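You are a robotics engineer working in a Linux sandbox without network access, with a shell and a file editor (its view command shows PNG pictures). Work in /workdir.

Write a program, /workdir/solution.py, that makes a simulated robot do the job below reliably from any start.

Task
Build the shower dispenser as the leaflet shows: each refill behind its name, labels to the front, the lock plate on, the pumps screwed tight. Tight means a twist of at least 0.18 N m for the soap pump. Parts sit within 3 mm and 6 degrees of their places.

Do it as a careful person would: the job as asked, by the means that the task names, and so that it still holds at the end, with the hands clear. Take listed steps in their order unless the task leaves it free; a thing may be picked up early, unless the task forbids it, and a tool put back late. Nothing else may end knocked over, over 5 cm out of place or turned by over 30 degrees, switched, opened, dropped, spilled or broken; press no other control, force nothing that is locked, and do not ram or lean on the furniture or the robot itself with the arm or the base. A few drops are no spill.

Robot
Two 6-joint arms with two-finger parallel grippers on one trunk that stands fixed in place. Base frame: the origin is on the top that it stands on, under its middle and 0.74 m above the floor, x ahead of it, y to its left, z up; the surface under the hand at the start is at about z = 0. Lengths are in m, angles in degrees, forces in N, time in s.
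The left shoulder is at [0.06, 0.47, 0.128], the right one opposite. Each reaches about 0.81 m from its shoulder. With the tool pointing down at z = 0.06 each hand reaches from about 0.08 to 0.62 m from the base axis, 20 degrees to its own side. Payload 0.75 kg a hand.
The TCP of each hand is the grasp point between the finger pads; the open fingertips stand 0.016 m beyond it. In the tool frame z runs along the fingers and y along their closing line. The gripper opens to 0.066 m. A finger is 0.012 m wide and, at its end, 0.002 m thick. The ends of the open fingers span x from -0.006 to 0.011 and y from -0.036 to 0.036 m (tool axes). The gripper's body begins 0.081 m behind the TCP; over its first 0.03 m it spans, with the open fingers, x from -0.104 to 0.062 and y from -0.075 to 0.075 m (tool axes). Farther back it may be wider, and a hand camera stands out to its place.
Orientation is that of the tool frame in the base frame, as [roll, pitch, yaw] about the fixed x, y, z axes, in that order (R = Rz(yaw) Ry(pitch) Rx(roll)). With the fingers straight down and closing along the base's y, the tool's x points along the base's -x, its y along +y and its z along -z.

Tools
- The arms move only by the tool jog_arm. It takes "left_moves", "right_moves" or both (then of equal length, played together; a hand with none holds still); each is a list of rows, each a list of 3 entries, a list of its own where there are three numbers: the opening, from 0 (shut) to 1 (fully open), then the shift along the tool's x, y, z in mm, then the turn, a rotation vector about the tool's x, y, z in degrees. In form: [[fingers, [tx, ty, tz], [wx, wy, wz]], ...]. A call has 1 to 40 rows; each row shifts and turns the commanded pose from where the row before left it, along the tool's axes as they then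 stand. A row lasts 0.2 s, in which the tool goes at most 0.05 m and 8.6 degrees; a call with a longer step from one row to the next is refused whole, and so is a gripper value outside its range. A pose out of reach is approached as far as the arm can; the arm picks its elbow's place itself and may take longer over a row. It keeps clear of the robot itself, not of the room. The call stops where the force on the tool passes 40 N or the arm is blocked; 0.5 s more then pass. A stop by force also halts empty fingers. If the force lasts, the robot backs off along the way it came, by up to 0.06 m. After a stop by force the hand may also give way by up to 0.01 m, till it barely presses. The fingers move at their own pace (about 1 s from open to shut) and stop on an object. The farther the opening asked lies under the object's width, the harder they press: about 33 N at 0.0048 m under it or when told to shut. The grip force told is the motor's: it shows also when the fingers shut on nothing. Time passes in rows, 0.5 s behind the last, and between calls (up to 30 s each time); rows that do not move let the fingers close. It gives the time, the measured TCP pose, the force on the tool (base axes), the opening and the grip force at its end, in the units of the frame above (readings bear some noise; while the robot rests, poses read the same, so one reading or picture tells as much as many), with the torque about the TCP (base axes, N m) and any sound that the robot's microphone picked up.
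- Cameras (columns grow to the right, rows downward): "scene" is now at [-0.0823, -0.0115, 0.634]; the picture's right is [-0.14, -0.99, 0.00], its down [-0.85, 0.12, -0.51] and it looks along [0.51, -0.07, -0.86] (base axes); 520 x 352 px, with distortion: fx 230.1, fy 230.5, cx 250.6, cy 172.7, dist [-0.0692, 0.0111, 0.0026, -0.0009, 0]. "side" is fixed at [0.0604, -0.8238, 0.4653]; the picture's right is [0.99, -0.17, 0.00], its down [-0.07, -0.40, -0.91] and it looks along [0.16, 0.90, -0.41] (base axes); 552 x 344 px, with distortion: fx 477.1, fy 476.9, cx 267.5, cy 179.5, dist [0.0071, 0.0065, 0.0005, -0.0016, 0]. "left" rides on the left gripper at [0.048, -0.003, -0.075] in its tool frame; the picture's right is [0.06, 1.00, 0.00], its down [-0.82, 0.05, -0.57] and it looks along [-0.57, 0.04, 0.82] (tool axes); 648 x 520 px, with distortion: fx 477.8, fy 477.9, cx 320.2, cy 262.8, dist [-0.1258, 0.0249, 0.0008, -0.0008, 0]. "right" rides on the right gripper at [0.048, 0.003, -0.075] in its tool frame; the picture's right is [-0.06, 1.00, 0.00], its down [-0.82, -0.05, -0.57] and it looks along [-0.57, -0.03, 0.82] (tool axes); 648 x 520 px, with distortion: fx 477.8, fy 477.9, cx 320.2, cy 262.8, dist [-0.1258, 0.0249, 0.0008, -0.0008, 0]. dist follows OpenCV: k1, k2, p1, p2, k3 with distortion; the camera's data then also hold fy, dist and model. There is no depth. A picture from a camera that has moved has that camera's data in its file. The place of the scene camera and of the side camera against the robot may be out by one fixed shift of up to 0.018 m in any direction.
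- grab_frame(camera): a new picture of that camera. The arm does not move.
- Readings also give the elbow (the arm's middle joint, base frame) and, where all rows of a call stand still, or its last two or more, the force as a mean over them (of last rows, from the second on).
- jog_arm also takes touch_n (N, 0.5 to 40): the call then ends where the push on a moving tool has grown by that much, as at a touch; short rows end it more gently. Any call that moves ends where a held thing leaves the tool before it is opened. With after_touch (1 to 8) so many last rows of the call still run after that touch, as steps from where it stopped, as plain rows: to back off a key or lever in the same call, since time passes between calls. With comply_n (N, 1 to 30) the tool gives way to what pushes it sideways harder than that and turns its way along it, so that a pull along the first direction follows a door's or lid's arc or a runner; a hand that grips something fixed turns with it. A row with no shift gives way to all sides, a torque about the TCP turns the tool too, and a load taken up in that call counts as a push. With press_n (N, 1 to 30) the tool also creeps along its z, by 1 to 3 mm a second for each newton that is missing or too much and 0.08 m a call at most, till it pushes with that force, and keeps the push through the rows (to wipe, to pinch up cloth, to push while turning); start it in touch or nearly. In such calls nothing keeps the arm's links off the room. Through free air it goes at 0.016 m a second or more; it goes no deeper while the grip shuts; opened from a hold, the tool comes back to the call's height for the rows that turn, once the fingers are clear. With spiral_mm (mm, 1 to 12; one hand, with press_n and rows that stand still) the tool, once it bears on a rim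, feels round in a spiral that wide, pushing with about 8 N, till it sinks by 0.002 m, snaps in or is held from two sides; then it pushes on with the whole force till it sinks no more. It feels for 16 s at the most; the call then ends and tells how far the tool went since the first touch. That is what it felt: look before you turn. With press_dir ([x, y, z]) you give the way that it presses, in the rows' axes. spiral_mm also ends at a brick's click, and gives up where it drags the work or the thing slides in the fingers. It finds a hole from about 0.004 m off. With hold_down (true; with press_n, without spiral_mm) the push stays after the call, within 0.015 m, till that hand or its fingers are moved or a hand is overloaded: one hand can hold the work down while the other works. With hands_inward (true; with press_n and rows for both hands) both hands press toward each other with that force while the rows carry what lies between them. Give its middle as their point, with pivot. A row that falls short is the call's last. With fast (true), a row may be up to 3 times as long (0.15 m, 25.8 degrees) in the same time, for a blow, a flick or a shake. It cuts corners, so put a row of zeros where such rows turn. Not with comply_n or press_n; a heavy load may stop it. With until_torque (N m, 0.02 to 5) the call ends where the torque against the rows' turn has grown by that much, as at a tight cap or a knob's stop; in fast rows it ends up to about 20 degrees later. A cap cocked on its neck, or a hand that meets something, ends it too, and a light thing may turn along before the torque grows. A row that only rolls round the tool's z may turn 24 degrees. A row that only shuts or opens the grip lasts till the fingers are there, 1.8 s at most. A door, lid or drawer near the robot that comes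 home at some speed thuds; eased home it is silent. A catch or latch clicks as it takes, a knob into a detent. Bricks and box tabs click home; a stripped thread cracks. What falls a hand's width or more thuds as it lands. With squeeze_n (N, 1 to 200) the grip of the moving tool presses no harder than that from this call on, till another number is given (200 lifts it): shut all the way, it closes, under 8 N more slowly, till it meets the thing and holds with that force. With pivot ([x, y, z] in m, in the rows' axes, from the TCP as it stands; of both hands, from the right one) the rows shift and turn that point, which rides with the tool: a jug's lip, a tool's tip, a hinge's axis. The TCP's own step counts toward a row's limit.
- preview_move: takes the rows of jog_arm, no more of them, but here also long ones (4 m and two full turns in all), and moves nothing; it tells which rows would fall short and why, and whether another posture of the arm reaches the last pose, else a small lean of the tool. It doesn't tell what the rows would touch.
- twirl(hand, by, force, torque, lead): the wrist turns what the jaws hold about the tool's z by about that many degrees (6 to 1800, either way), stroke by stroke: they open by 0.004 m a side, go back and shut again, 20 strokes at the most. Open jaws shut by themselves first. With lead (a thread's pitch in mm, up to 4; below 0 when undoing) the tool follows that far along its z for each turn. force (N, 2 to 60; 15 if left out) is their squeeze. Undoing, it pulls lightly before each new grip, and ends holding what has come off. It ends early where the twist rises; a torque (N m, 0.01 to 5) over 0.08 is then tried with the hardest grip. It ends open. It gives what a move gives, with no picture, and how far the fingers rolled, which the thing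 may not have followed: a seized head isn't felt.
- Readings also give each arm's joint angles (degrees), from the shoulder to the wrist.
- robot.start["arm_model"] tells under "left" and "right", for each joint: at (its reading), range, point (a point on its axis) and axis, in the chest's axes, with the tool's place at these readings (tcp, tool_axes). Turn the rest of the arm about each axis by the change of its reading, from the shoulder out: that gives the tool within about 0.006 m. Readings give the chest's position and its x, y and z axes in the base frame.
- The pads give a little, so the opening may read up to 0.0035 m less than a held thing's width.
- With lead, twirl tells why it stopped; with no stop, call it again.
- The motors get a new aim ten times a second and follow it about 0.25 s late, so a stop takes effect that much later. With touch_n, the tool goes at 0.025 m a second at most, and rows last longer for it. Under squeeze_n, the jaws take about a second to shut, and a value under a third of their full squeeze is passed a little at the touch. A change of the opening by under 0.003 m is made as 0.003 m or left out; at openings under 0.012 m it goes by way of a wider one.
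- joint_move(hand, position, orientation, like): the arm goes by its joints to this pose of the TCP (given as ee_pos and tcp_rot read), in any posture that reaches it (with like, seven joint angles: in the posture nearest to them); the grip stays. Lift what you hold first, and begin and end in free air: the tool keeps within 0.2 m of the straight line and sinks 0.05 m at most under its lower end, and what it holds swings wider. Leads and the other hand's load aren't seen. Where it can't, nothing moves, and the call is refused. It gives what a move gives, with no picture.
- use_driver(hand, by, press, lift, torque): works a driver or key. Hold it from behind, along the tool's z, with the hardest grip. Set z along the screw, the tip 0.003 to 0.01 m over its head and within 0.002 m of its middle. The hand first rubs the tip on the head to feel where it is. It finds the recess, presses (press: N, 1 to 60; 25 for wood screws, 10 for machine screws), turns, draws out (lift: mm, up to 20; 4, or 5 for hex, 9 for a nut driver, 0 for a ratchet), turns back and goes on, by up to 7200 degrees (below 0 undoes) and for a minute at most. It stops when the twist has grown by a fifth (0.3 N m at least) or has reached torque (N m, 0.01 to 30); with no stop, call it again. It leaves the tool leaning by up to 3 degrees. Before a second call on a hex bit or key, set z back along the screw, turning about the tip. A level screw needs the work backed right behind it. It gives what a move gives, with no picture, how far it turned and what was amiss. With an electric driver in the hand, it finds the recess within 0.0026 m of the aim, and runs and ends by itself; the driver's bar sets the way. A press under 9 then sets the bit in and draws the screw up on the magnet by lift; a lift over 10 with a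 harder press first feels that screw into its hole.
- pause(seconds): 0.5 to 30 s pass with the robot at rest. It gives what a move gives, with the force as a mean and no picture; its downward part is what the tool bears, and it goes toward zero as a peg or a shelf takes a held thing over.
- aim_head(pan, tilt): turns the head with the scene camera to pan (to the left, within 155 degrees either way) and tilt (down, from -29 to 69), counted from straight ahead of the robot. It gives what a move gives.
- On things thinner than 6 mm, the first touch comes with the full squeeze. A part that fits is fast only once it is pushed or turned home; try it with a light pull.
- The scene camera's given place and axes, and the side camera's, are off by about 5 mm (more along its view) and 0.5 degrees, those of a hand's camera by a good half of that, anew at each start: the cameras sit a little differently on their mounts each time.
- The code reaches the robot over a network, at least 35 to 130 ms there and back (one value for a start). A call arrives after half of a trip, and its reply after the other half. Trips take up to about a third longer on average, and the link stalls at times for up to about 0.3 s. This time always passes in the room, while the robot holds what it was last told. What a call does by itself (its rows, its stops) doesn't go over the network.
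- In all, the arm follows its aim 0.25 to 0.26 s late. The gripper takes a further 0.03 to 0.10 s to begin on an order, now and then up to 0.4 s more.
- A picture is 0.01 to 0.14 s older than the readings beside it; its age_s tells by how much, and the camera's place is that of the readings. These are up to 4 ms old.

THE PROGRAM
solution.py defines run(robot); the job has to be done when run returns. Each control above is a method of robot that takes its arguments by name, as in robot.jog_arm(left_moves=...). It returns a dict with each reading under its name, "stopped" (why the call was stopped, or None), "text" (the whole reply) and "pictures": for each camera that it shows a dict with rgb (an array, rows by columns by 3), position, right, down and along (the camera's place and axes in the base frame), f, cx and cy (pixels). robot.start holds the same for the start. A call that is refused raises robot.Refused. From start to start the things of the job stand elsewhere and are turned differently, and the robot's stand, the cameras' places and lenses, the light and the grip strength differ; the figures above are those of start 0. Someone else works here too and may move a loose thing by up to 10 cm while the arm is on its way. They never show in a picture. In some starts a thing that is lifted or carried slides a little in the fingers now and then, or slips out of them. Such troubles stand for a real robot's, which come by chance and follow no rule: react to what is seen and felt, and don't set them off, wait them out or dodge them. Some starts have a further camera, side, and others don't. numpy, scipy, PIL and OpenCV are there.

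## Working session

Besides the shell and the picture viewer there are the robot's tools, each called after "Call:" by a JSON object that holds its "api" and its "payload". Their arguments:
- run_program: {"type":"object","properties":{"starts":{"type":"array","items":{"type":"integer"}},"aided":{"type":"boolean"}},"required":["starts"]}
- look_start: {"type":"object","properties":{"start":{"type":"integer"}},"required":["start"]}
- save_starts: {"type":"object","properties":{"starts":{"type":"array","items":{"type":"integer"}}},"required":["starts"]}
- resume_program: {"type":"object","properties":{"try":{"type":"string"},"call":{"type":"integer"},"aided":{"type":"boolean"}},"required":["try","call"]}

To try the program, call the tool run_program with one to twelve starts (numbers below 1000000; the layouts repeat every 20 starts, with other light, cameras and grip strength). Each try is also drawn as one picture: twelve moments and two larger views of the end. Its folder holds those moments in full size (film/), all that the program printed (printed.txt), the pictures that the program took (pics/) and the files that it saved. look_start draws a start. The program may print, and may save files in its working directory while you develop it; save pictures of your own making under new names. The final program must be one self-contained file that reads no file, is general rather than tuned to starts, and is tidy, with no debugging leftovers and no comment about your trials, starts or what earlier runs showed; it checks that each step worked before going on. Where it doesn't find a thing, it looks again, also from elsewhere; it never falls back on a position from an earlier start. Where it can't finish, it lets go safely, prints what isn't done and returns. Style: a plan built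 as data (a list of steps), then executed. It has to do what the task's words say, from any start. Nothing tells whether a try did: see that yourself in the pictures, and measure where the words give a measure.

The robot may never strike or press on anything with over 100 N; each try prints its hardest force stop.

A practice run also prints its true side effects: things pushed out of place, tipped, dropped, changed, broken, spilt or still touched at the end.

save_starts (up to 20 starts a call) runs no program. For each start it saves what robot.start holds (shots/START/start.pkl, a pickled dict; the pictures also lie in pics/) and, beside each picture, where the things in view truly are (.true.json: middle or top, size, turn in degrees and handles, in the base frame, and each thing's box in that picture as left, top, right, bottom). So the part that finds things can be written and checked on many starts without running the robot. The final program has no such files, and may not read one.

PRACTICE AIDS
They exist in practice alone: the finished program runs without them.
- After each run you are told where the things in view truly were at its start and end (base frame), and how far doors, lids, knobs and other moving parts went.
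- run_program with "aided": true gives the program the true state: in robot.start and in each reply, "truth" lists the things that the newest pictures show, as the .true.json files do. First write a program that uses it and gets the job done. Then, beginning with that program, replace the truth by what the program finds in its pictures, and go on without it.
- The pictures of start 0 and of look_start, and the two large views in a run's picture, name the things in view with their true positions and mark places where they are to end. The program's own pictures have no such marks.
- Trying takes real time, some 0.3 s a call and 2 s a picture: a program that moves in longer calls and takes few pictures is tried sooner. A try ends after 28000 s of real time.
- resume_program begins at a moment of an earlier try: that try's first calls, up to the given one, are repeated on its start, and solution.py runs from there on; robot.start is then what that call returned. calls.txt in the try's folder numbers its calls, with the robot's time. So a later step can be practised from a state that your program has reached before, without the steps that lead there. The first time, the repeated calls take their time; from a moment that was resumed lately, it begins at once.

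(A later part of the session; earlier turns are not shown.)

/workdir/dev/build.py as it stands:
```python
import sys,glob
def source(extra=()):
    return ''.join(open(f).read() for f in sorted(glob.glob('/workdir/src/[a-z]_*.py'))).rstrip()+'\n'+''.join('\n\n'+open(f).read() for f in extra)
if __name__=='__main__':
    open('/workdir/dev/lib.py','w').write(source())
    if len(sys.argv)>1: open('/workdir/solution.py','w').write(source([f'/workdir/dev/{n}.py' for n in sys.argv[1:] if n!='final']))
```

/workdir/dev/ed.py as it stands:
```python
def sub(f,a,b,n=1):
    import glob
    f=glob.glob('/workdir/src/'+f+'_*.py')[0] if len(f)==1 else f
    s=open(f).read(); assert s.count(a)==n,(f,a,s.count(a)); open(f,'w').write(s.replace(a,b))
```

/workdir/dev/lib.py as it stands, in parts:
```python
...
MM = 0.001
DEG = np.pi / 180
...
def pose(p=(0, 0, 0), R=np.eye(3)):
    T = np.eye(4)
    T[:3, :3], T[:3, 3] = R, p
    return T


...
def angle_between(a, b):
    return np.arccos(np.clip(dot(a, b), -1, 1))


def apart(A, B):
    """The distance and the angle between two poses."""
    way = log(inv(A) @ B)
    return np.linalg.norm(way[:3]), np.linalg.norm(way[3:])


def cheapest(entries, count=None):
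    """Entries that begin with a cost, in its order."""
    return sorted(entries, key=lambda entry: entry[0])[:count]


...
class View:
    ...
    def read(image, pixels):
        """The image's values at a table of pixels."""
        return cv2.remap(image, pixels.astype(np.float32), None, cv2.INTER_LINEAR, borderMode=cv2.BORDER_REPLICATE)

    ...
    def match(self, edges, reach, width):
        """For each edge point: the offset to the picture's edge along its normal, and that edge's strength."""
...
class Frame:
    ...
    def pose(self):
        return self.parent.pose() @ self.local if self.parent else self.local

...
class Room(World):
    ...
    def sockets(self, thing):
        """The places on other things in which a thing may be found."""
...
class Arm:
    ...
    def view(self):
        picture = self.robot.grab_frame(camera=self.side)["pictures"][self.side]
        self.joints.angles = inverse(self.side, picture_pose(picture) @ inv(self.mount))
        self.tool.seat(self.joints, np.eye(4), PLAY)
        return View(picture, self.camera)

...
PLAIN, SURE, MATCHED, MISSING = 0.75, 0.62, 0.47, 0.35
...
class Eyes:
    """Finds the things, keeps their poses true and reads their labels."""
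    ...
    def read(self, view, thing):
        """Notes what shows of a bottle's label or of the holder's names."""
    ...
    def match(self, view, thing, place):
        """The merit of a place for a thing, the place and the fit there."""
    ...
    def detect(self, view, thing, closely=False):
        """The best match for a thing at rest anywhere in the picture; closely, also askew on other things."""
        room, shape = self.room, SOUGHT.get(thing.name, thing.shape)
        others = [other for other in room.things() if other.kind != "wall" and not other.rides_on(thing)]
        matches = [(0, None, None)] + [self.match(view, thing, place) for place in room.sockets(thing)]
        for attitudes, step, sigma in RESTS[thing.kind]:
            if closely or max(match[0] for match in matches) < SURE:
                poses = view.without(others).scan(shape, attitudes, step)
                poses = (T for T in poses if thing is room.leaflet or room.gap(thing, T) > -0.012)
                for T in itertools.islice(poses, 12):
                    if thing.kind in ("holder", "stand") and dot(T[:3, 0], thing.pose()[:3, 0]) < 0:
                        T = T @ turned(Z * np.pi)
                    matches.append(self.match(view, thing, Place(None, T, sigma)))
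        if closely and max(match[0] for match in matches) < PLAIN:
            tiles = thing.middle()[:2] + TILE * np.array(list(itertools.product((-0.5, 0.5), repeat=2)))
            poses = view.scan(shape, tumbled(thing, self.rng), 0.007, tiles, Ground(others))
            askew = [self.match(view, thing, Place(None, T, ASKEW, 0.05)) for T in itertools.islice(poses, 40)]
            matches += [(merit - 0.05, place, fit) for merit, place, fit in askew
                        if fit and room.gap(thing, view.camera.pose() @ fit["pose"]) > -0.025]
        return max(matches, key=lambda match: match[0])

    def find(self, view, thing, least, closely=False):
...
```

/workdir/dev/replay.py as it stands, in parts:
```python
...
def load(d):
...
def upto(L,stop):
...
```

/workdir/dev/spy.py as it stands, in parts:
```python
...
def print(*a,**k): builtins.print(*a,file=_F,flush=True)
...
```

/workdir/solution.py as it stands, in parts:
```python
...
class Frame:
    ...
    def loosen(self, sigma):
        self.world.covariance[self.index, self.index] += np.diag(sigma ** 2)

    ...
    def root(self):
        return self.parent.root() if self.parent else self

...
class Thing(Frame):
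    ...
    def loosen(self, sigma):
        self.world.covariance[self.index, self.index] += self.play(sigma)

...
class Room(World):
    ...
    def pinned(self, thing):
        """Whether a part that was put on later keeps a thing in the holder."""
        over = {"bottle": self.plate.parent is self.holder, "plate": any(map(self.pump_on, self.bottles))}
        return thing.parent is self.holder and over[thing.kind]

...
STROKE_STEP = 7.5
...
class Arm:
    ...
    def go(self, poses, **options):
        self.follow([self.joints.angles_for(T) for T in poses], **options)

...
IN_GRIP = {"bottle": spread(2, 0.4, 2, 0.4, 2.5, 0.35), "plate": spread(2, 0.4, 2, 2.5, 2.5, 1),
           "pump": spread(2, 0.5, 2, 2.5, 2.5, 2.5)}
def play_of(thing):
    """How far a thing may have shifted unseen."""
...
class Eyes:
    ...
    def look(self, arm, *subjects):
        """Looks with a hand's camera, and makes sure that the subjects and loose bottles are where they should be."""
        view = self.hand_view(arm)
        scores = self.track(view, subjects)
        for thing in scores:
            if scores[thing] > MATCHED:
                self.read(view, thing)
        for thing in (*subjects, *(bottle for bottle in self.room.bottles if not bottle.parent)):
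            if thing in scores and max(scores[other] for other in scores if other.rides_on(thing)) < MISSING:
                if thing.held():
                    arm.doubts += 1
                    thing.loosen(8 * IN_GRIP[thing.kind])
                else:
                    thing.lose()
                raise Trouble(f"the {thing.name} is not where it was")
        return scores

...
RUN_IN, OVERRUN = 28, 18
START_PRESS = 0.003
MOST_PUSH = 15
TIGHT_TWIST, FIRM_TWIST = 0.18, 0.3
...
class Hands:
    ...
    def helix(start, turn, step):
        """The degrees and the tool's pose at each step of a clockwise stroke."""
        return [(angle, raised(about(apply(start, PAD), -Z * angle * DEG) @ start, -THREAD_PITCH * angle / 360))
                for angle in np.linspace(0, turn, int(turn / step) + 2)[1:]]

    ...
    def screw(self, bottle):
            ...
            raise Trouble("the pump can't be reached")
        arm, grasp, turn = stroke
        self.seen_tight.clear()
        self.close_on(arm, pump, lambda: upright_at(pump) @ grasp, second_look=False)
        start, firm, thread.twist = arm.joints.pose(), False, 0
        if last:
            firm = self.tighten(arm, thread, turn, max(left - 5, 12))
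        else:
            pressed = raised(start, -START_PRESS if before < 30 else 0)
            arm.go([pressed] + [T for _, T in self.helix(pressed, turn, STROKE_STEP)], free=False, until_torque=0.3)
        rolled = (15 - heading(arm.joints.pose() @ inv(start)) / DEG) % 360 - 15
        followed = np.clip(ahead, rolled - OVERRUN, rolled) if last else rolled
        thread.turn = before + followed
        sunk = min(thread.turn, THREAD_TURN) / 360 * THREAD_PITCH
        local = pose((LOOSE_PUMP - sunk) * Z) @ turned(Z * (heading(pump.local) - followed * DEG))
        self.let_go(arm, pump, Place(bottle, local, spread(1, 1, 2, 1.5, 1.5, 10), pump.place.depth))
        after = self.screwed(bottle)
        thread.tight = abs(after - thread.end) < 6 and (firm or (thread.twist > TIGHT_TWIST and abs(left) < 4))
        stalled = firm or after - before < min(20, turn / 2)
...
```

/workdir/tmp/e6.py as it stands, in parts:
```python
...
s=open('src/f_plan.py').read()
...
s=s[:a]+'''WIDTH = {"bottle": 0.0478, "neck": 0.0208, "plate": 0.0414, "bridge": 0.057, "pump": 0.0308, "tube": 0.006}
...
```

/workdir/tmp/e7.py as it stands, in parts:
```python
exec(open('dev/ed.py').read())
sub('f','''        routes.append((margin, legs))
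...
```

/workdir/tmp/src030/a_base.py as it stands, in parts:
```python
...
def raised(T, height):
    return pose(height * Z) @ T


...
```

View /workdir/tmp/m.png

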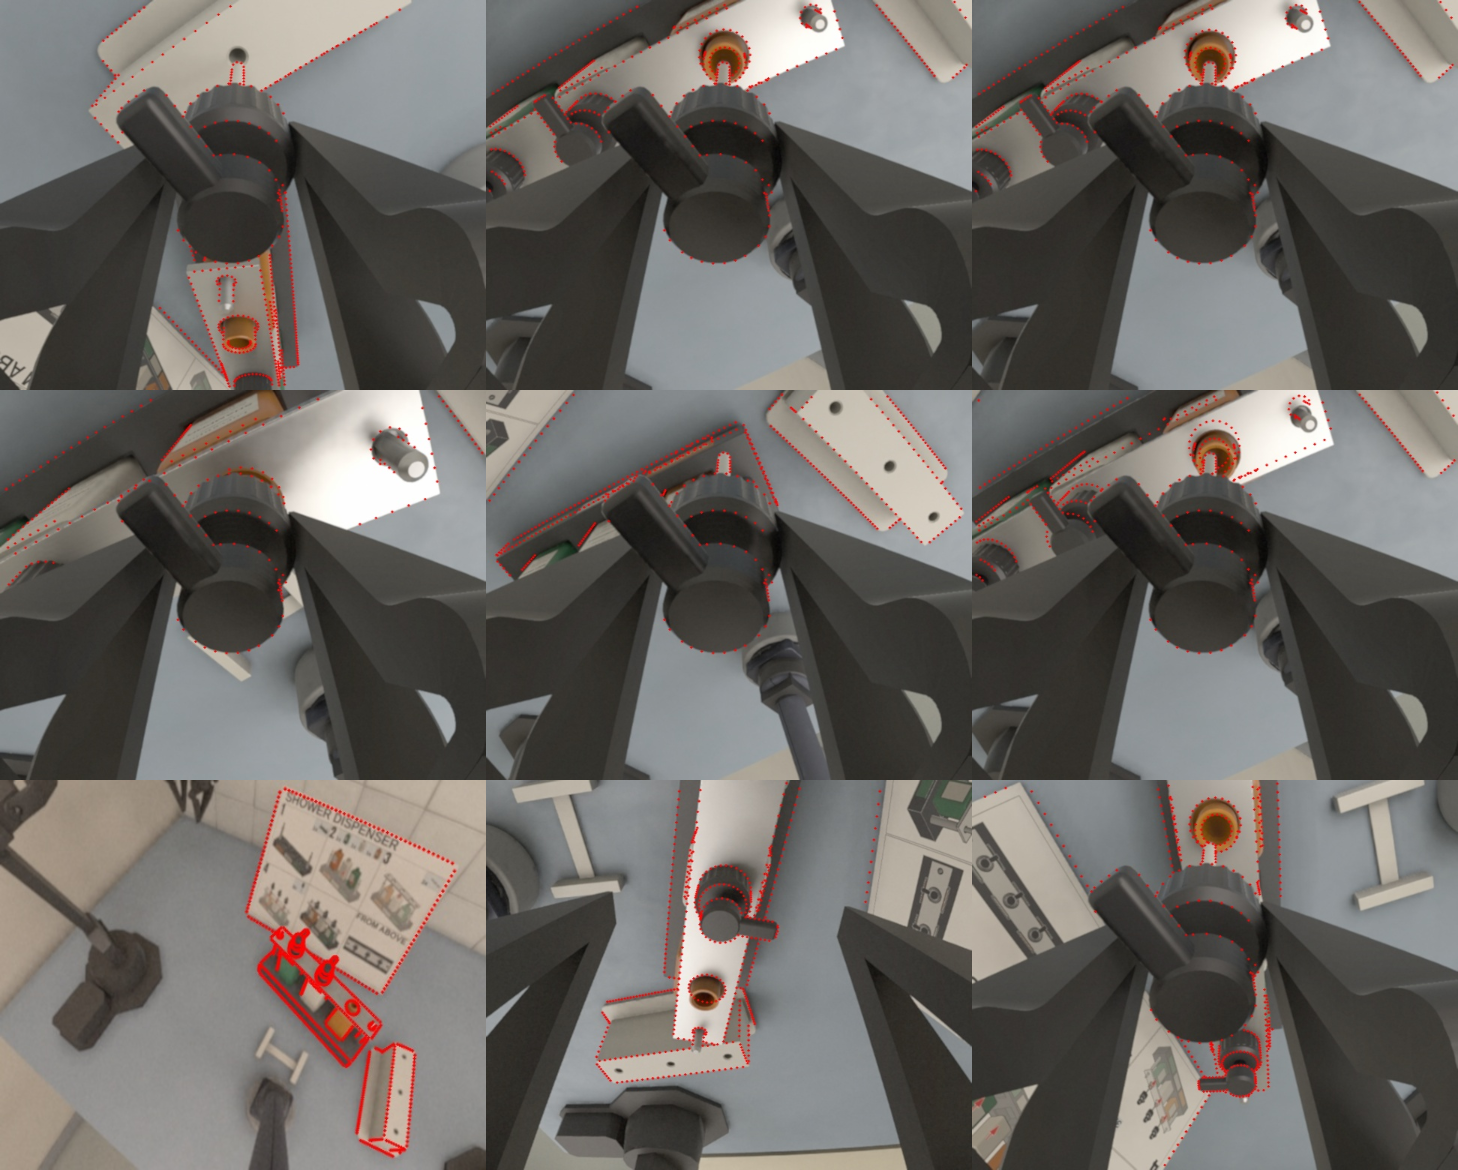

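```bash
cd /workdir; grep -h -E "stroke.*now 7[3-6][0-9] guess 72" runs/03[0-2]_*/spy.txt | sed 's/.*stroke//' | cut -c1-200 | head -40; cat tmp/late.py | head -40
```

```text
 ['right'] now 743 guess 728 z 33.0 tight False [0.11, 0.1, 0.11, 0.1, 0.11, 0.1, 0.08, 0.11, 0.13, 0.11, 0.1, 0.11, 0.13, 0.13, 0.08, 0.09, 0.17, 0.35, 0.3]
 ['right'] now 732 guess 728 z 33.1 tight True [0.61, 0.65, 0.75, 0.81, 0.67, 0.56]
 ['left'] now 745 guess 728 z 32.6 tight False [0.09, 0.12, 0.19, 0.12, 0.11, 0.15, 0.13, 0.17, 0.13, 0.11, 0.18, 0.18, 0.16, 0.18, 0.15, 0.17, 0.12, 0.14, 0.14]
 ['left'] now 744 guess 728 z 33.0 tight False [0.15, 0.08, 0.13, 0.15, 0.13, 0.17, 0.07, 0.08, 0.13, 0.1, 0.13, 0.12, 0.15, 0.18, 0.22, 0.19, 0.2, 0.35, 0.54]
 ['right'] now 741 guess 728 z 32.8 tight False [0.12, 0.12, 0.13, 0.13, 0.13, 0.12, 0.12, 0.12, 0.15, 0.14, 0.19, 0.16, 0.17, 0.16, 0.2, 0.2, 0.37, 0.45]
 ['right'] now 744 guess 728 z 33.0 tight False [0.09, 0.1, 0.12, 0.09, 0.13, 0.11, 0.15, 0.1, 0.12, 0.1, 0.25, 0.45]
 ['right'] now 743 guess 728 z 33.4 tight False [0.11, 0.12, 0.13, 0.14, 0.11, 0.1, 0.18, 0.16, 0.11, 0.15, 0.15, 0.18, 0.1, 0.16, 0.17, 0.16, 0.18, 0.4, 0.52]
 ['left'] now 742 guess 728 z 33.1 tight False [0.14, 0.12, 0.12, 0.11, 0.13, 0.1, 0.11, 0.14, 0.13, 0.14, 0.18, 0.13, 0.15, 0.16, 0.17, 0.18, 0.34, 0.5]
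 ['left'] now 744 guess 728 z 33.4 tight False [0.11, 0.06, 0.07, 0.16, 0.14, 0.16, 0.16, 0.13, 0.16, 0.12, 0.29, 0.4, 0.25, 0.34, 0.34, 0.26]
 ['left'] now 744 guess 728 z 33.9 tight False [0.2, 0.15, 0.19, 0.17, 0.12, 0.2, 0.19, 0.18, 0.16, 0.23, 0.18, 0.18, 0.21, 0.19, 0.25, 0.27, 0.3, 0.45, 0.5]
 ['left'] now 746 guess 728 z 33.3 tight False [0.12, 0.09, 0.09, 0.1, 0.15, 0.14, 0.16, 0.13, 0.17, 0.12, 0.15, 0.13, 0.06, 0.08, 0.11, 0.15, 0.17, 0.08, 0.1]
 ['left'] now 743 guess 728 z 33.2 tight False [0.13, 0.12, 0.11, 0.12, 0.13, 0.14, 0.15, 0.17, 0.15, 0.17, 0.14, 0.16, 0.16, 0.16, 0.14, 0.13, 0.12, 0.29, 0.33, 0.54]
 ['right'] now 745 guess 728 z 32.9 tight False [0.15, 0.1, 0.16, 0.18, 0.17, 0.16, 0.14, 0.14, 0.18, 0.14, 0.15, 0.17, 0.15, 0.18, 0.15, 0.14, 0.16, 0.16, 0.14]
 ['right'] now 743 guess 728 z 33.5 tight False [0.13, 0.13, 0.12, 0.11, 0.13, 0.16, 0.13, 0.09, 0.1, 0.09, 0.11, 0.11, 0.15, 0.15, 0.13, 0.13, 0.23, 0.34, 0.4]
 ['left'] now 745 guess 728 z 33.6 tight False [0.18, 0.14, 0.18, 0.19, 0.2, 0.08, 0.15, 0.2, 0.18, 0.19, 0.15, 0.46]
 ['right'] now 746 guess 728 z 32.5 tight False [0.12, 0.09, 0.16, 0.12, 0.12, 0.11, 0.14, 0.1, 0.13, 0.14, 0.15, 0.12, 0.12, 0.12, 0.1, 0.14, 0.12, 0.18, 0.28]
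 ['left'] now 744 guess 728 z 33.3 tight False [0.12, 0.14, 0.15, 0.16, 0.17, 0.14, 0.14, 0.12, 0.12, 0.13, 0.1, 0.14, 0.17, 0.15, 0.15, 0.21, 0.25, 0.4, 0.6]
 ['right'] now 744 guess 728 z 33.1 tight False [0.13, 0.12, 0.09, 0.12, 0.1, 0.15, 0.13, 0.08, 0.09, 0.15, 0.13, 0.1, 0.14, 0.11, 0.1, 0.1, 0.26, 0.4, 0.6]
 ['left'] now 731 guess 728 z 32.6 tight True [0.3, 0.49, 0.57, 0.67, 0.76]
 ['right'] now 742 guess 728 z 32.8 tight False [0.1, 0.1, 0.11, 0.1, 0.09, 0.13, 0.11, 0.08, 0.13, 0.12, 0.09, 0.11, 0.12, 0.09, 0.08, 0.13, 0.24, 0.49]
 ['right'] now 742 guess 728 z 32.8 tight False [0.14, 0.17, 0.14, 0.15, 0.12, 0.13, 0.15, 0.14, 0.18, 0.11, 0.13, 0.14, 0.15, 0.19, 0.11, 0.18, 0.25, 0.44]
 ['left'] now 742 guess 728 z 32.8 tight False [0.15, 0.12, 0.09, 0.11, 0.1, 0.13, 0.09, 0.17, 0.13, 0.1, 0.16, 0.11, 0.08, 0.15, 0.21, 0.19, 0.29, 0.45]
 ['right'] now 745 guess 728 z 33.2 tight False [0.13, 0.11, 0.09, 0.11, 0.12, 0.1, 0.11, 0.09, 0.11, 0.11, 0.09, 0.12, 0.12, 0.09, 0.08, 0.08, 0.11, 0.15, 0.29, 0.36]
 ['right'] now 742 guess 728 z 33.2 tight False [0.12, 0.13, 0.09, 0.11, 0.08, 0.07, 0.09, 0.12, 0.13, 0.15, 0.14, 0.15, 0.18, 0.21, 0.22, 0.2, 0.33, 0.44]
 ['right'] now 739 guess 728 z 32.6 tight False [0.1, 0.11, 0.16, 0.13, 0.15, 0.12, 0.14, 0.17, 0.16, 0.15, 0.13, 0.11, 0.2, 0.22, 0.23, 0.32, 0.46]
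 ['right'] now 730 guess 728 z 33.0 tight True [0.13, 0.16, 0.13, 0.15, 0.14, 0.14, 0.15, 0.12, 0.17, 0.22, 0.28, 0.4, 0.54]
 ['right'] now 743 guess 728 z 33.1 tight False [0.1, 0.1, 0.12, 0.08, 0.1, 0.13, 0.09, 0.11, 0.09, 0.06, 0.11, 0.17, 0.12, 0.14, 0.11, 0.16, 0.26, 0.42]
 ['left'] now 745 guess 728 z 34.9 tight False [0.11, 0.09, 0.12, 0.11, 0.11, 0.07, 0.12, 0.16, 0.1, 0.09, 0.11, 0.16, 0.13, 0.1, 0.13, 0.14, 0.16, 0.14, 0.11]
 ['right'] now 730 guess 728 z 32.7 tight True [0.12, 0.09, 0.14, 0.11, 0.13, 0.14, 0.12, 0.09, 0.18, 0.18, 0.23, 0.38, 0.56]
 ['right'] now 742 guess 728 z 32.0 tight False [0.13, 0.12, 0.13, 0.11, 0.11, 0.12, 0.12, 0.13, 0.14, 0.13, 0.12, 0.12, 0.14, 0.12, 0.14, 0.2, 0.33, 0.44]
 ['right'] now 730 guess 728 z 32.9 tight True [0.09, 0.11, 0.1, 0.1, 0.13, 0.09, 0.07, 0.12, 0.11, 0.17, 0.2, 0.36, 0.5]
 ['left'] now 741 guess 728 z 33.7 tight False [0.19, 0.14, 0.14, 0.18, 0.15, 0.21, 0.16, 0.12, 0.16, 0.08, 0.17, 0.12, 0.14, 0.15, 0.12, 0.17, 0.27, 0.28, 0.3]
 ['right'] now 730 guess 727 z 33.4 tight True [0.59, 0.63, 0.77, 0.74, 0.57, 0.48]
exec(open('/workdir/dev/replay.py').read())
import re
rows=[]
for d in sorted(glob.glob('/workdir/runs/02[3478]_start*')+glob.glob('/workdir/runs/029_start*')+glob.glob('/workdir/runs/03*_start*')):
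    if not os.path.exists(d+'/log.pkl'): continue
    L=pickle.load(open(d+'/log.pkl','rb')); lines=open(d+'/spy.txt').read().split('\n')
    starts=[i for i,l in enumerate(lines) if 'STEP screw the' in l]
    for s in starts:
        n=int(lines[s].split()[0][1:]); end=None
        for l in lines[s+1:]:
            if 'STEP' in l: break
            m=re.search(r'now (\S+) guess.*tight True',l)
            if m: end=int(m[1])
        k=next((i for i in range(n,len(L)) if 'until_torque' in L[i][1]),None)
        if end is None or k is None: continue
        side=[x for x in ('left','right') if x+'_moves' in L[k][1]][0]; p=np.array(L[k-1][2][side+'_ee_pos'])
        def st(i):
            T=L[i][2]['truth']; t=min((t for t in T if t['name']=='soap pump'),key=lambda t:np.linalg.norm((p-t['centre'])[:2]))
            b=min((t for t in T if 'refill' in t['name']),key=lambda t:np.linalg.norm((p-t['centre'])[:2]))
            ax=np.array(t['centre'])-rot(Z*t['yaw']*DEG)@(0,-.0065,0)
            return '%d t%d off%.1f y%d'%(t['centre'][2]*1000,t['tilt'],np.linalg.norm((ax-b['centre'])[:2])*1000,t['yaw']-b['yaw'])
        try: rows.append((end-728,d.split('/')[-1],k,side[0],st(n),st(k-2),st(k-1),'F',L[k-1][2][side+'_ft_force'][2],L[k][2][side+'_ft_force'][2],L[k-1][2][side+'_finger_force'],'lean %.0f'%(angle_between(tool_reading(L[k-1][2],side)[:3,2],-Z)/DEG)))
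        except Exception as e: pass
for r in sorted(rows): print(*r)
```

```bash
cd /workdir; ls -d runs/02[4-9]_* runs/03*_* | wc -l; grep -H -E "^[a-z].*: " runs/02[4-9]_*/spy.txt runs/03*_*/spy.txt | sed 's/runs.//; s/.spy.txt//' | grep -v "slipped out" | cut -c1-170; sed -n 1,400p src/c_vision.py | grep -n "def \|\"\"\"" | head -60
```

```text
70
024_start10:put the conditioner behind its name: the conditioner is not where it was
024_start10:set a pump on the shampoo: the pump is not where it was
024_start2:look over the holder: the holder is not where it was
027_start15:see that the pumps have stayed tight: stopped in row 25 (right hand): the held thing left the tool; the commanded pose is now the measured one
027_start16:put the shampoo behind its name: the pump stand has been moved
027_start4:set a pump on the shampoo: no clear way was found
028_start10:put the conditioner behind its name: the conditioner is not where it was
028_start10:put the conditioner behind its name: the conditioner is not where it was
028_start145:read the names: the holder is not where it was
028_start16:put the shampoo behind its name: the pump stand has been moved
029_start151:put the body wash behind its name: the holder has been moved
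029_start151:put the body wash behind its name: the body wash is not where it was
029_start151:put the body wash behind its name: the holder has been moved
030_start170:put the conditioner behind its name: the conditioner is not where it was
030_start170:put the conditioner behind its name: the conditioner is not where it was
031_start175:look over the holder: the holder is not where it was
031_start180:put the conditioner behind its name: stopped in row 2 (left hand): the force on the tool passed its limit at 46 N (the readings are from after the stop); the
031_start180:put the conditioner behind its name: stopped in row 2 (left hand): the force on the tool passed its limit at 48 N (the readings are from after the stop); the
031_start180:put the conditioner behind its name: stopped in row 2 (left hand): the force on the tool passed its limit at 46 N (the readings are from after the stop); the
031_start180:put the conditioner behind its name: stopped in row 2 (left hand): the force on the tool passed its limit at 44 N (the readings are from after the stop); the
031_start180:put the conditioner behind its name: the body wash has been moved
031_start185:look over the holder: the holder is not where it was
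032_start201:put the conditioner behind its name: the conditioner is not where it was
032_start205:set a pump on the shampoo: the shampoo is not where it was
8:def picture_pose(picture):
14:def thinned(edges, count):
19:def hits(offset, strength, width):
20:    """For each edge point, from 0 to 1, how well the picture has an edge there."""
24:def best_fit(fits):
28:def hue_of(light):
29:    """The shares of red and green in most of the light."""
34:def ink_in(light):
35:    """How much darker than their ground the darkest strokes in a patch are."""
41:    """One picture, with its lens and the frame of its camera."""
43:    def __init__(self, picture, camera):
54:    def pixels(self, points):
55:        """Where points given in the camera's frame show."""
64:    def read(image, pixels):
65:        """The image's values at a table of pixels."""
68:    def cover(self, points, margin):
69:        """Leaves out of the picture the hull of these points (in the camera's frame)."""
74:    def cover_fingers(self, opening):
80:    def cover_balls(self, balls):
81:        """Leaves out of the picture these balls (in the base frame)."""
88:    def without(self, things):
89:        """The same picture with these things left out."""
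98:    def shows(self, points, others):
99:        """Which points (in the camera's frame) are in the picture, with none of the others before them."""
106:    def outline(self, shape, T, others=None):
107:        """The edge points that show when shape has the pose T in the camera's frame.
110:        """
120:        def slope(direction):
131:    def contrast(inside, outside, tint):
132:        """How strongly the colour steps, in the expected way where there is one."""
137:    def match(self, edges, reach, width):
138:        """For each edge point: the offset to the picture's edge along its normal, and that edge's strength."""
150:        def summit(curve, i):
160:    def agreement(self, edges, points, gap):
161:        """For each row of places (in the camera's frame) for the edge points, how well the picture agrees."""
167:    def search(self, edges, T, doubt):
168:        """A few motions within the doubt (a covariance) that bring the edges onto the picture's."""
186:    def refine(self, shape, T, doubt, others, motion):
202:    def spin(self, shape, T, others, reach):
203:        """The pose T turned about its z, within a reach, till most of the outline is found."""
204:        def found(P):
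210:    def fit(self, shape, T, doubt, others=(), guesses=()):
211:        """The best fit of shape near the pose T in the camera's frame; None if too little of it shows."""
224:    def share(self, shape, fit):
225:        """How much of the shape's outline a fit could see."""
228:    def scan(self, shape, attitudes, step, tiles=TILES, ground=None):
229:        """Poses of shape in these attitudes, a grid step apart, from the one that agrees best downward.
232:        """
258:    def inside(self, edges):
259:        """The light from just inside the edges."""
262:    def patch(self, T, field, others):
263:        """The light from a field that faces -y in the frame T (in the camera's); None if too little shows."""
```

```bash
cd /workdir; export OMP_NUM_THREADS=1 OPENBLAS_NUM_THREADS=1; cat > tmp/e.py <<'E'
exec(open('dev/ed.py').read())
sub('h','''        matches = [(0, None, None)] + [self.match(view, thing, place) for place in room.sockets(thing)]
''','''        seated = [self.match(view, thing, place) for place in room.sockets(thing)]
        matches = [(0, None, None)] + seated
''')
sub('h','''        return max(matches, key=lambda match: match[0])
''','''        best = max(matches, key=lambda match: match[0])
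        alike = [match for match in seated if match[0] > MISSING and coaxial(match[2]["pose"], best[2]["pose"])]
        return best[0], *max(alike or [best], key=lambda match: match[0])[1:]
''')
sub('a','''def cheapest(''','''def coaxial(A, B):
    """Whether two poses are much the same but for a turn about their z."""
    return apart(A, B)[0] < 6 * MM and angle_between(A[:3, 2], B[:3, 2]) < 3 * DEG


def cheapest(''')
E
python tmp/e.py; python dev/build.py; cat > tmp/t205.py <<'E'
import sys; sys.path.insert(0,'/workdir/dev')
exec(open('/workdir/dev/replay.py').read())
L=load('032_start205')
d=Eyes.detect; m=Eyes.match
def detect(s,view,th,c=False):
    o=d(s,view,th,c)
    if s.robot.i>400:
        print(s.robot.i,th.name,c,'%.2f'%o[0],o[1] and o[1].parent and o[1].parent.name,o[2] and np.round((view.camera.pose()@o[2]['pose'])[:3,3]*1000,1))
        for p in s.room.sockets(th):
            x=m(s,view,th,p); print('    socket %.2f'%x[0],x[2] and np.round((view.camera.pose()@x[2]['pose'])[:3,3]*1000,1))
    return o
Eyes.detect=detect
job=upto(L,466)
E
python tmp/t205.py
```

```text
set a pump on the shampoo: the shampoo is not where it was
459 shampoo False 0.54 holder [219.4 -72.    9.7]
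    socket 0.54 [219.4 -72.    9.7]
    socket 0.00 [244.4   5.1  13.4]
    socket 0.00 [269.9  81.6  14.2]
461 shampoo False 0.67 holder [221.2 -72.    8.3]
    socket 0.67 [221.2 -72.    8.3]
    socket 0.00 [245.7   4.7  16. ]
    socket 0.00 [273.3  80.8  18.6]
464 shampoo True 0.65 None [216.6 -66.7  15.8]
    socket 0.63 [213.7 -73.4  10.7]
    socket 0.00 [239.3   6.1  15.3]
    socket 0.00 None
replay ends at 467 jog_arm
```

```bash
cd /workdir; export OMP_NUM_THREADS=1 OPENBLAS_NUM_THREADS=1; sed -i 's/return apart(A, B)\[0\] < 6 \* MM and/return apart(A, B)[0] < 12 * MM and/' src/a_base.py; python dev/build.py; python tmp/t205.py | tail -5; cat > tmp/e.py <<'E'
exec(open('dev/ed.py').read())
sub('h','''                    thing.loosen(8 * IN_GRIP[thing.kind])
                else:
''','''                    thing.loosen(8 * IN_GRIP[thing.kind])
                elif self.room.pinned(thing):
                    thing.root().loosen(play_of(thing.root()))
                else:
''')
sub('i','''            pressed = raised(start, -START_PRESS if before < 30 else 0)
            arm.go([pressed] + [T for _, T in self.helix(pressed, turn, STROKE_STEP)], free=False, until_torque=0.3)
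''','''            pressed, slow = (raised(start, -START_PRESS), min(CATCH_TURN, turn)) if before < 30 else (start, 0)
            way = self.helix(pressed, slow, 0.8) + [at for at in self.helix(pressed, turn, STROKE_STEP) if at[0] > slow]
            arm.go([T for _, T in way], free=False, until_torque=0.3)
''')
sub('i','''START_PRESS = 0.003
''','''START_PRESS, CATCH_TURN = 0.003, 22
''')
E
python tmp/e.py; awk 'length>120' src/*.py; python dev/build.py dbg spy; cp solution.py dev/old/033.py
```

```text
464 shampoo True 0.65 holder [213.7 -73.4  10.7]
    socket 0.63 [213.7 -73.4  10.7]
    socket 0.00 [239.3   6.1  15.3]
    socket 0.00 None
replay ends at 467 jog_arm
```

Call:
{"api": "run_program", "payload": {"starts": [207,208,209,211,213,214,215,216,218,219,223,225], "aided": true}}

```text
start 207: the program ran to its end; ended at 994 s after 622 calls; force stops 0; side effects: none; picture: runs/033_start207/film.png
truly, at the start (base frame, m): dispenser holder middle [0.363, 0.008, 0.07], turned 103.0 degrees; shampoo refill middle [0.468, 0.231, 0.06], turned 163.0 degrees; conditioner refill middle [0.355, 0.342, 0.06], turned -75.0 degrees; body wash refill middle [0.236, 0.242, 0.06], turned -117.0 degrees; lock plate middle [0.23, -0.005, 0.019], turned -85.0 degrees; soap pump middle [0.299, -0.301, 0.07], turned 0.0 degrees; soap pump middle [0.363, -0.301, 0.07], turned 0.0 degrees; soap pump middle [0.43, -0.302, 0.07], turned 0.0 degrees; pump stand middle [0.364, -0.293, 0.037], turned -90.0 degrees; plate rest middle [0.23, -0.005, 0.008], turned -85.0 degrees; leaflet middle [0.625, -0.045, 0.133], turned -88.0 degrees
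truly, at the end (base frame, m): dispenser holder middle [0.363, 0.008, 0.07], turned 103.0 degrees; shampoo refill middle [0.382, -0.07, 0.074], turned 103.0 degrees; conditioner refill middle [0.363, 0.008, 0.074], turned 101.0 degrees; body wash refill middle [0.345, 0.085, 0.074], turned 102.0 degrees; lock plate middle [0.363, 0.007, 0.117], turned -77.0 degrees; soap pump middle [0.352, 0.087, 0.104], turned 103.0 degrees; soap pump middle [0.37, 0.009, 0.104], turned 101.0 degrees; soap pump middle [0.38, -0.077, 0.104], turned -16.0 degrees; pump stand middle [0.363, -0.295, 0.037], turned -90.0 degrees
The dispenser is built. END calls 623 cpu 136

start 208: the program ran to its end; ended at 1137 s after 690 calls; force stops 0; side effects: none; picture: runs/033_start208/film.png
truly, at the start (base frame, m): dispenser holder middle [0.374, 0.03, 0.07], turned -95.0 degrees; shampoo refill middle [0.381, 0.25, 0.06], turned -89.0 degrees; conditioner refill middle [0.386, 0.406, 0.06], turned -32.0 degrees; body wash refill middle [0.296, 0.297, 0.06], turned 154.0 degrees; lock plate middle [0.215, 0.103, 0.019], turned -76.0 degrees; soap pump middle [0.323, -0.236, 0.07], turned -3.0 degrees; soap pump middle [0.387, -0.239, 0.07], turned -3.0 degrees; soap pump middle [0.453, -0.243, 0.07], turned -3.0 degrees; pump stand middle [0.388, -0.231, 0.037], turned -93.0 degrees; leaflet middle [0.599, 0.159, 0.133], turned -80.0 degrees; plate rest middle [0.215, 0.103, 0.008], turned -76.0 degrees
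truly, at the end (base frame, m): dispenser holder middle [0.374, 0.03, 0.07], turned -95.0 degrees; shampoo refill middle [0.38, 0.11, 0.074], turned -96.0 degrees; conditioner refill middle [0.374, 0.03, 0.074], turned -97.0 degrees; body wash refill middle [0.367, -0.05, 0.074], turned -96.0 degrees; lock plate middle [0.374, 0.03, 0.117], turned 85.0 degrees; soap pump middle [0.374, 0.11, 0.104], turned -95.0 degrees; soap pump middle [0.36, -0.049, 0.104], turned -96.0 degrees; soap pump middle [0.373, 0.037, 0.104], turned -171.0 degrees; pump stand middle [0.386, -0.232, 0.037], turned -93.0 degrees; leaflet middle [0.599, 0.159, 0.133], turned -80.0 degrees; plate rest middle [0.214, 0.103, 0.008], turned -76.0 degrees
The dispenser is built. END calls 691 cpu 179

start 209: the program ran to its end; ended at 1039 s after 614 calls; force stops 0; side effects: none; picture: runs/033_start209/film.png
truly, at the start (base frame, m): dispenser holder middle [0.32, 0.032, 0.07], turned 83.0 degrees; shampoo refill middle [0.406, 0.222, 0.06], turned 94.0 degrees; conditioner refill middle [0.354, 0.33, 0.06], turned -119.0 degrees; body wash refill middle [0.296, 0.237, 0.06], turned -70.0 degrees; lock plate middle [0.14, 0.061, 0.019], turned -79.0 degrees; soap pump middle [0.158, -0.247, 0.07], turned 2.0 degrees; soap pump middle [0.222, -0.245, 0.07], turned 2.0 degrees; soap pump middle [0.288, -0.243, 0.07], turned 2.0 degrees; pump stand middle [0.222, -0.236, 0.037], turned -88.0 degrees; leaflet middle [0.59, 0.115, 0.133], turned -85.0 degrees; plate rest middle [0.14, 0.061, 0.008], turned -79.0 degrees
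truly, at the end (base frame, m): dispenser holder middle [0.32, 0.032, 0.07], turned 83.0 degrees; shampoo refill middle [0.311, -0.047, 0.074], turned 82.0 degrees; conditioner refill middle [0.32, 0.032, 0.074], turned 82.0 degrees; body wash refill middle [0.33, 0.112, 0.074], turned 82.0 degrees; lock plate middle [0.32, 0.032, 0.117], turned 83.0 degrees; soap pump middle [0.336, 0.111, 0.104], turned 83.0 degrees; soap pump middle [0.327, 0.029, 0.104], turned 68.0 degrees; soap pump middle [0.317, -0.05, 0.104], turned 69.0 degrees; pump stand middle [0.222, -0.238, 0.037], turned -89.0 degrees; leaflet middle [0.59, 0.115, 0.133], turned -85.0 degrees
The dispenser is built. END calls 615 cpu 141

start 211: the program ran to its end; ended at 923 s after 534 calls; force stops 0; side effects: none; picture: runs/033_start211/film.png
truly, at the start (base frame, m): dispenser holder middle [0.358, -0.05, 0.07], turned -90.0 degrees; shampoo refill middle [0.396, 0.264, 0.06], turned 11.0 degrees; conditioner refill middle [0.439, 0.371, 0.06], turned 145.0 degrees; body wash refill middle [0.232, 0.204, 0.06], turned -62.0 degrees; lock plate middle [0.211, -0.011, 0.019], turned -71.0 degrees; soap pump middle [0.282, -0.34, 0.07], turned 16.0 degrees; soap pump middle [0.344, -0.322, 0.07], turned 16.0 degrees; soap pump middle [0.407, -0.304, 0.07], turned 16.0 degrees; pump stand middle [0.342, -0.314, 0.037], turned -74.0 degrees; plate rest middle [0.211, -0.011, 0.008], turned -71.0 degrees; leaflet middle [0.61, 0.01, 0.133], turned -79.0 degrees
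truly, at the end (base frame, m): dispenser holder middle [0.358, -0.05, 0.07], turned -90.0 degrees; shampoo refill middle [0.358, 0.029, 0.074], turned -91.0 degrees; conditioner refill middle [0.358, -0.05, 0.074], turned -92.0 degrees; body wash refill middle [0.358, -0.13, 0.074], turned -92.0 degrees; lock plate middle [0.358, -0.051, 0.117], turned 90.0 degrees; soap pump middle [0.351, -0.13, 0.104], turned -92.0 degrees; soap pump middle [0.351, -0.051, 0.104], turned -90.0 degrees; soap pump middle [0.351, 0.029, 0.104], turned -89.0 degrees; pump stand middle [0.342, -0.315, 0.037], turned -74.0 degrees
The dispenser is built. END calls 535 cpu 128

start 213: the program ran to its end; ended at 1000 s after 611 calls; force stops 0; side effects: none; picture: runs/033_start213/film.png
truly, at the start (base frame, m): dispenser holder middle [0.404, -0.056, 0.07], turned 82.0 degrees; shampoo refill middle [0.462, 0.152, 0.06], turned -147.0 degrees; conditioner refill middle [0.374, 0.221, 0.06], turned -8.0 degrees; body wash refill middle [0.239, 0.174, 0.06], turned -70.0 degrees; lock plate middle [0.221, -0.031, 0.019], turned -90.0 degrees; soap pump middle [0.201, -0.28, 0.07], turned -37.0 degrees; soap pump middle [0.252, -0.319, 0.07], turned -37.0 degrees; soap pump middle [0.305, -0.358, 0.07], turned -37.0 degrees; plate rest middle [0.221, -0.031, 0.008], turned -90.0 degrees; pump stand middle [0.258, -0.313, 0.037], turned -127.0 degrees; leaflet middle [0.612, 0.061, 0.133], turned -89.0 degrees
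truly, at the end (base frame, m): dispenser holder middle [0.404, -0.056, 0.07], turned 82.0 degrees; shampoo refill middle [0.393, -0.135, 0.074], turned 80.0 degrees; conditioner refill middle [0.404, -0.056, 0.074], turned 80.0 degrees; body wash refill middle [0.415, 0.023, 0.074], turned 81.0 degrees; lock plate middle [0.404, -0.056, 0.117], turned 82.0 degrees; soap pump middle [0.421, 0.022, 0.104], turned 82.0 degrees; soap pump middle [0.399, -0.136, 0.104], turned 82.0 degrees; soap pump middle [0.41, -0.057, 0.104], turned 82.0 degrees; pump stand middle [0.256, -0.315, 0.037], turned -127.0 degrees
The dispenser is built. END calls 612 cpu 145

start 214: the program ran to its end; ended at 978 s after 599 calls; force stops 0; side effects: none; picture: runs/033_start214/film.png
truly, at the start (base frame, m): dispenser holder middle [0.378, -0.083, 0.07], turned -82.0 degrees; shampoo refill middle [0.388, 0.13, 0.06], turned -101.0 degrees; conditioner refill middle [0.256, 0.245, 0.06], turned -98.0 degrees; body wash refill middle [0.297, 0.143, 0.06], turned -66.0 degrees; lock plate middle [0.195, -0.073, 0.019], turned -72.0 degrees; soap pump middle [0.296, -0.356, 0.07], turned 22.0 degrees; soap pump middle [0.356, -0.332, 0.07], turned 22.0 degrees; soap pump middle [0.417, -0.306, 0.07], turned 22.0 degrees; pump stand middle [0.353, -0.324, 0.037], turned -68.0 degrees; plate rest middle [0.195, -0.073, 0.008], turned -72.0 degrees; leaflet middle [0.618, -0.073, 0.133], turned -101.0 degrees
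truly, at the end (base frame, m): dispenser holder middle [0.378, -0.083, 0.07], turned -82.0 degrees; shampoo refill middle [0.367, -0.004, 0.074], turned -84.0 degrees; conditioner refill middle [0.378, -0.083, 0.074], turned -84.0 degrees; body wash refill middle [0.389, -0.163, 0.074], turned -84.0 degrees; lock plate middle [0.378, -0.084, 0.117], turned 98.0 degrees; soap pump middle [0.372, -0.084, 0.104], turned -82.0 degrees; soap pump middle [0.382, -0.163, 0.104], turned -85.0 degrees; soap pump middle [0.361, -0.005, 0.104], turned -82.0 degrees; pump stand middle [0.352, -0.325, 0.037], turned -68.0 degrees; plate rest middle [0.196, -0.072, 0.008], turned -72.0 degrees
The dispenser is built. END calls 600 cpu 150

start 215: the program ran to its end; ended at 972 s after 555 calls; force stops 0; side effects: none; picture: runs/033_start215/film.png
truly, at the start (base frame, m): dispenser holder middle [0.289, 0.044, 0.07], turned 87.0 degrees; shampoo refill middle [0.333, 0.27, 0.06], turned -84.0 degrees; conditioner refill middle [0.325, 0.349, 0.06], turned -22.0 degrees; body wash refill middle [0.133, 0.232, 0.06], turned -66.0 degrees; lock plate middle [0.159, -0.037, 0.019], turned -105.0 degrees; soap pump middle [0.165, -0.291, 0.07], turned 17.0 degrees; soap pump middle [0.227, -0.272, 0.07], turned 17.0 degrees; soap pump middle [0.354, -0.354, 0.013], turned 144.0 degrees; leaflet middle [0.551, 0.099, 0.133], turned -96.0 degrees; pump stand middle [0.225, -0.263, 0.037], turned -73.0 degrees; plate rest middle [0.159, -0.037, 0.008], turned -105.0 degrees
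truly, at the end (base frame, m): dispenser holder middle [0.289, 0.044, 0.07], turned 87.0 degrees; shampoo refill middle [0.285, -0.036, 0.074], turned 86.0 degrees; conditioner refill middle [0.289, 0.044, 0.074], turned 85.0 degrees; body wash refill middle [0.293, 0.124, 0.074], turned 85.0 degrees; lock plate middle [0.289, 0.044, 0.117], turned -93.0 degrees; soap pump middle [0.3, 0.124, 0.104], turned 88.0 degrees; soap pump middle [0.296, 0.044, 0.104], turned 87.0 degrees; soap pump middle [0.292, -0.036, 0.104], turned 87.0 degrees; pump stand middle [0.225, -0.264, 0.037], turned -73.0 degrees; leaflet middle [0.551, 0.099, 0.133], turned -96.0 degrees
The dispenser is built. END calls 556 cpu 144

start 216: the program ran to its end; ended at 1375 s after 727 calls; force stops 0; side effects: none; picture: runs/033_start216/film.png
truly, at the start (base frame, m): dispenser holder middle [0.308, -0.041, 0.07], turned 94.0 degrees; shampoo refill middle [0.354, 0.152, 0.06], turned 0.0 degrees; conditioner refill middle [0.243, 0.344, 0.06], turned 26.0 degrees; body wash refill middle [0.266, 0.195, 0.06], turned -72.0 degrees; lock plate middle [0.17, -0.054, 0.019], turned -103.0 degrees; soap pump middle [0.135, -0.32, 0.07], turned 15.0 degrees; soap pump middle [0.197, -0.304, 0.07], turned 15.0 degrees; soap pump middle [0.261, -0.287, 0.07], turned 15.0 degrees; plate rest middle [0.17, -0.054, 0.008], turned -103.0 degrees; pump stand middle [0.196, -0.296, 0.037], turned -75.0 degrees; leaflet middle [0.578, -0.009, 0.133], turned -87.0 degrees
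truly, at the end (base frame, m): dispenser holder middle [0.308, -0.041, 0.07], turned 94.0 degrees; shampoo refill middle [0.313, -0.121, 0.074], turned 92.0 degrees; conditioner refill middle [0.308, -0.041, 0.074], turned 92.0 degrees; body wash refill middle [0.303, 0.039, 0.074], turned 92.0 degrees; lock plate middle [0.308, -0.04, 0.117], turned -86.0 degrees; soap pump middle [0.32, -0.12, 0.104], turned 94.0 degrees; soap pump middle [0.314, -0.041, 0.104], turned 93.0 degrees; soap pump middle [0.309, 0.039, 0.104], turned 93.0 degrees; pump stand middle [0.195, -0.297, 0.037], turned -76.0 degrees
The dispenser is built. END calls 728 cpu 426

start 218: the program ran to its end; ended at 896 s after 512 calls; force stops 0; side effects: none; picture: runs/033_start218/film.png
truly, at the start (base frame, m): dispenser holder middle [0.328, -0.028, 0.07], turned -68.0 degrees; shampoo refill middle [0.387, 0.24, 0.06], turned 124.0 degrees; conditioner refill middle [0.213, 0.327, 0.06], turned -110.0 degrees; body wash refill middle [0.185, 0.188, 0.06], turned -15.0 degrees; lock plate middle [0.156, -0.048, 0.019], turned -73.0 degrees; soap pump middle [0.23, -0.312, 0.07], turned 18.0 degrees; soap pump middle [0.291, -0.293, 0.07], turned 18.0 degrees; soap pump middle [0.354, -0.273, 0.07], turned 18.0 degrees; pump stand middle [0.29, -0.285, 0.037], turned -72.0 degrees; plate rest middle [0.156, -0.048, 0.008], turned -73.0 degrees; leaflet middle [0.569, 0.042, 0.133], turned -93.0 degrees
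truly, at the end (base frame, m): dispenser holder middle [0.328, -0.028, 0.07], turned -68.0 degrees; shampoo refill middle [0.298, 0.046, 0.074], turned -69.0 degrees; conditioner refill middle [0.328, -0.028, 0.074], turned -70.0 degrees; body wash refill middle [0.358, -0.102, 0.074], turned -69.0 degrees; lock plate middle [0.328, -0.028, 0.117], turned -68.0 degrees; soap pump middle [0.352, -0.104, 0.104], turned -68.0 degrees; soap pump middle [0.322, -0.03, 0.104], turned -68.0 degrees; soap pump middle [0.291, 0.044, 0.104], turned -67.0 degrees; pump stand middle [0.289, -0.286, 0.037], turned -72.0 degrees
The dispenser is built. END calls 513 cpu 129

start 219: the program ran to its end; ended at 1007 s after 594 calls; force stops 0; side effects: none; picture: runs/033_start219/film.png
truly, at the start (base frame, m): dispenser holder middle [0.376, -0.005, 0.07], turned 89.0 degrees; shampoo refill middle [0.368, 0.204, 0.06], turned 169.0 degrees; conditioner refill middle [0.32, 0.368, 0.06], turned -126.0 degrees; body wash refill middle [0.187, 0.263, 0.06], turned -72.0 degrees; lock plate middle [0.264, 0.005, 0.019], turned -83.0 degrees; soap pump middle [0.269, -0.262, 0.07], turned 10.0 degrees; soap pump middle [0.333, -0.25, 0.07], turned 10.0 degrees; soap pump middle [0.398, -0.239, 0.07], turned 10.0 degrees; pump stand middle [0.332, -0.242, 0.037], turned -80.0 degrees; plate rest middle [0.264, 0.005, 0.008], turned -83.0 degrees; leaflet middle [0.608, 0.001, 0.133], turned -91.0 degrees
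truly, at the end (base frame, m): dispenser holder middle [0.376, -0.005, 0.07], turned 89.0 degrees; shampoo refill middle [0.375, -0.085, 0.074], turned 88.0 degrees; conditioner refill middle [0.376, -0.004, 0.074], turned 88.0 degrees; body wash refill middle [0.377, 0.075, 0.074], turned 87.0 degrees; lock plate middle [0.376, -0.005, 0.117], turned 89.0 degrees; soap pump middle [0.384, 0.075, 0.104], turned 89.0 degrees; soap pump middle [0.382, -0.006, 0.104], turned 74.0 degrees; soap pump middle [0.381, -0.087, 0.104], turned 73.0 degrees; pump stand middle [0.332, -0.243, 0.037], turned -80.0 degrees
The dispenser is built. END calls 595 cpu 138

start 223: the program ran to its end; ended at 965 s after 560 calls; force stops 0; side effects: none; picture: runs/033_start223/film.png
truly, at the start (base frame, m): dispenser holder middle [0.385, -0.108, 0.07], turned -85.0 degrees; shampoo refill middle [0.338, 0.151, 0.06], turned 82.0 degrees; conditioner refill middle [0.239, 0.338, 0.06], turned 25.0 degrees; body wash refill middle [0.249, 0.128, 0.06], turned -58.0 degrees; lock plate middle [0.198, -0.072, 0.019], turned -62.0 degrees; soap pump middle [0.191, -0.347, 0.07], turned 7.0 degrees; soap pump middle [0.255, -0.34, 0.07], turned 7.0 degrees; soap pump middle [0.321, -0.332, 0.07], turned 7.0 degrees; plate rest middle [0.198, -0.072, 0.008], turned -62.0 degrees; pump stand middle [0.255, -0.331, 0.037], turned -83.0 degrees; leaflet middle [0.573, -0.096, 0.133], turned -84.0 degrees
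truly, at the end (base frame, m): dispenser holder middle [0.402, -0.046, 0.07], turned -85.0 degrees; shampoo refill middle [0.394, 0.033, 0.074], turned -86.0 degrees; conditioner refill middle [0.402, -0.046, 0.074], turned -86.0 degrees; body wash refill middle [0.41, -0.126, 0.074], turned -86.0 degrees; lock plate middle [0.402, -0.046, 0.117], turned -84.0 degrees; soap pump middle [0.403, -0.127, 0.104], turned -85.0 degrees; soap pump middle [0.395, -0.047, 0.104], turned -84.0 degrees; soap pump middle [0.388, 0.033, 0.104], turned -84.0 degrees; pump stand middle [0.254, -0.332, 0.037], turned -83.0 degrees; leaflet middle [0.573, -0.096, 0.133], turned -84.0 degrees; plate rest middle [0.197, -0.072, 0.008], turned -62.0 degrees
The dispenser is built. END calls 561 cpu 141

start 225: the program ran to its end; ended at 2494 s after 1290 calls; force stops 0; side effects: none; picture: runs/033_start225/film.png
truly, at the start (base frame, m): dispenser holder middle [0.24, 0.003, 0.07], turned 72.0 degrees; shampoo refill middle [0.216, 0.25, 0.06], turned 0.0 degrees; conditioner refill middle [0.215, 0.331, 0.06], turned -75.0 degrees; body wash refill middle [0.014, 0.17, 0.06], turned -100.0 degrees; lock plate middle [0.101, 0.018, 0.019], turned -93.0 degrees; soap pump middle [0.08, -0.233, 0.07], turned 6.0 degrees; soap pump middle [0.143, -0.226, 0.07], turned 6.0 degrees; soap pump middle [0.209, -0.219, 0.07], turned 6.0 degrees; leaflet middle [0.467, 0.048, 0.133], turned -93.0 degrees; pump stand middle [0.143, -0.218, 0.037], turned -84.0 degrees; plate rest middle [0.101, 0.018, 0.008], turned -93.0 degrees
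truly, at the end (base frame, m): dispenser holder middle [0.266, 0.035, 0.07], turned 71.0 degrees; shampoo refill middle [0.24, -0.04, 0.074], turned 69.0 degrees; conditioner refill middle [0.242, 0.377, 0.06], turned -25.0 degrees; body wash refill middle [0.324, 0.366, 0.06], turned -14.0 degrees; lock plate middle [0.244, 0.376, 0.103], turned 172.0 degrees; soap pump middle [0.321, 0.36, 0.09], turned -27.0 degrees; soap pump middle [0.241, 0.371, 0.09], turned -14.0 degrees; soap pump middle [0.246, -0.042, 0.104], turned 77.0 degrees; pump stand middle [0.14, -0.223, 0.037], turned -84.0 degrees; leaflet middle [0.467, 0.048, 0.133], turned -93.0 degrees
Not done: set a pump on the body wash; screw the body wash pump tight; see that the pumps have stayed tight END calls 1291 cpu 770
```

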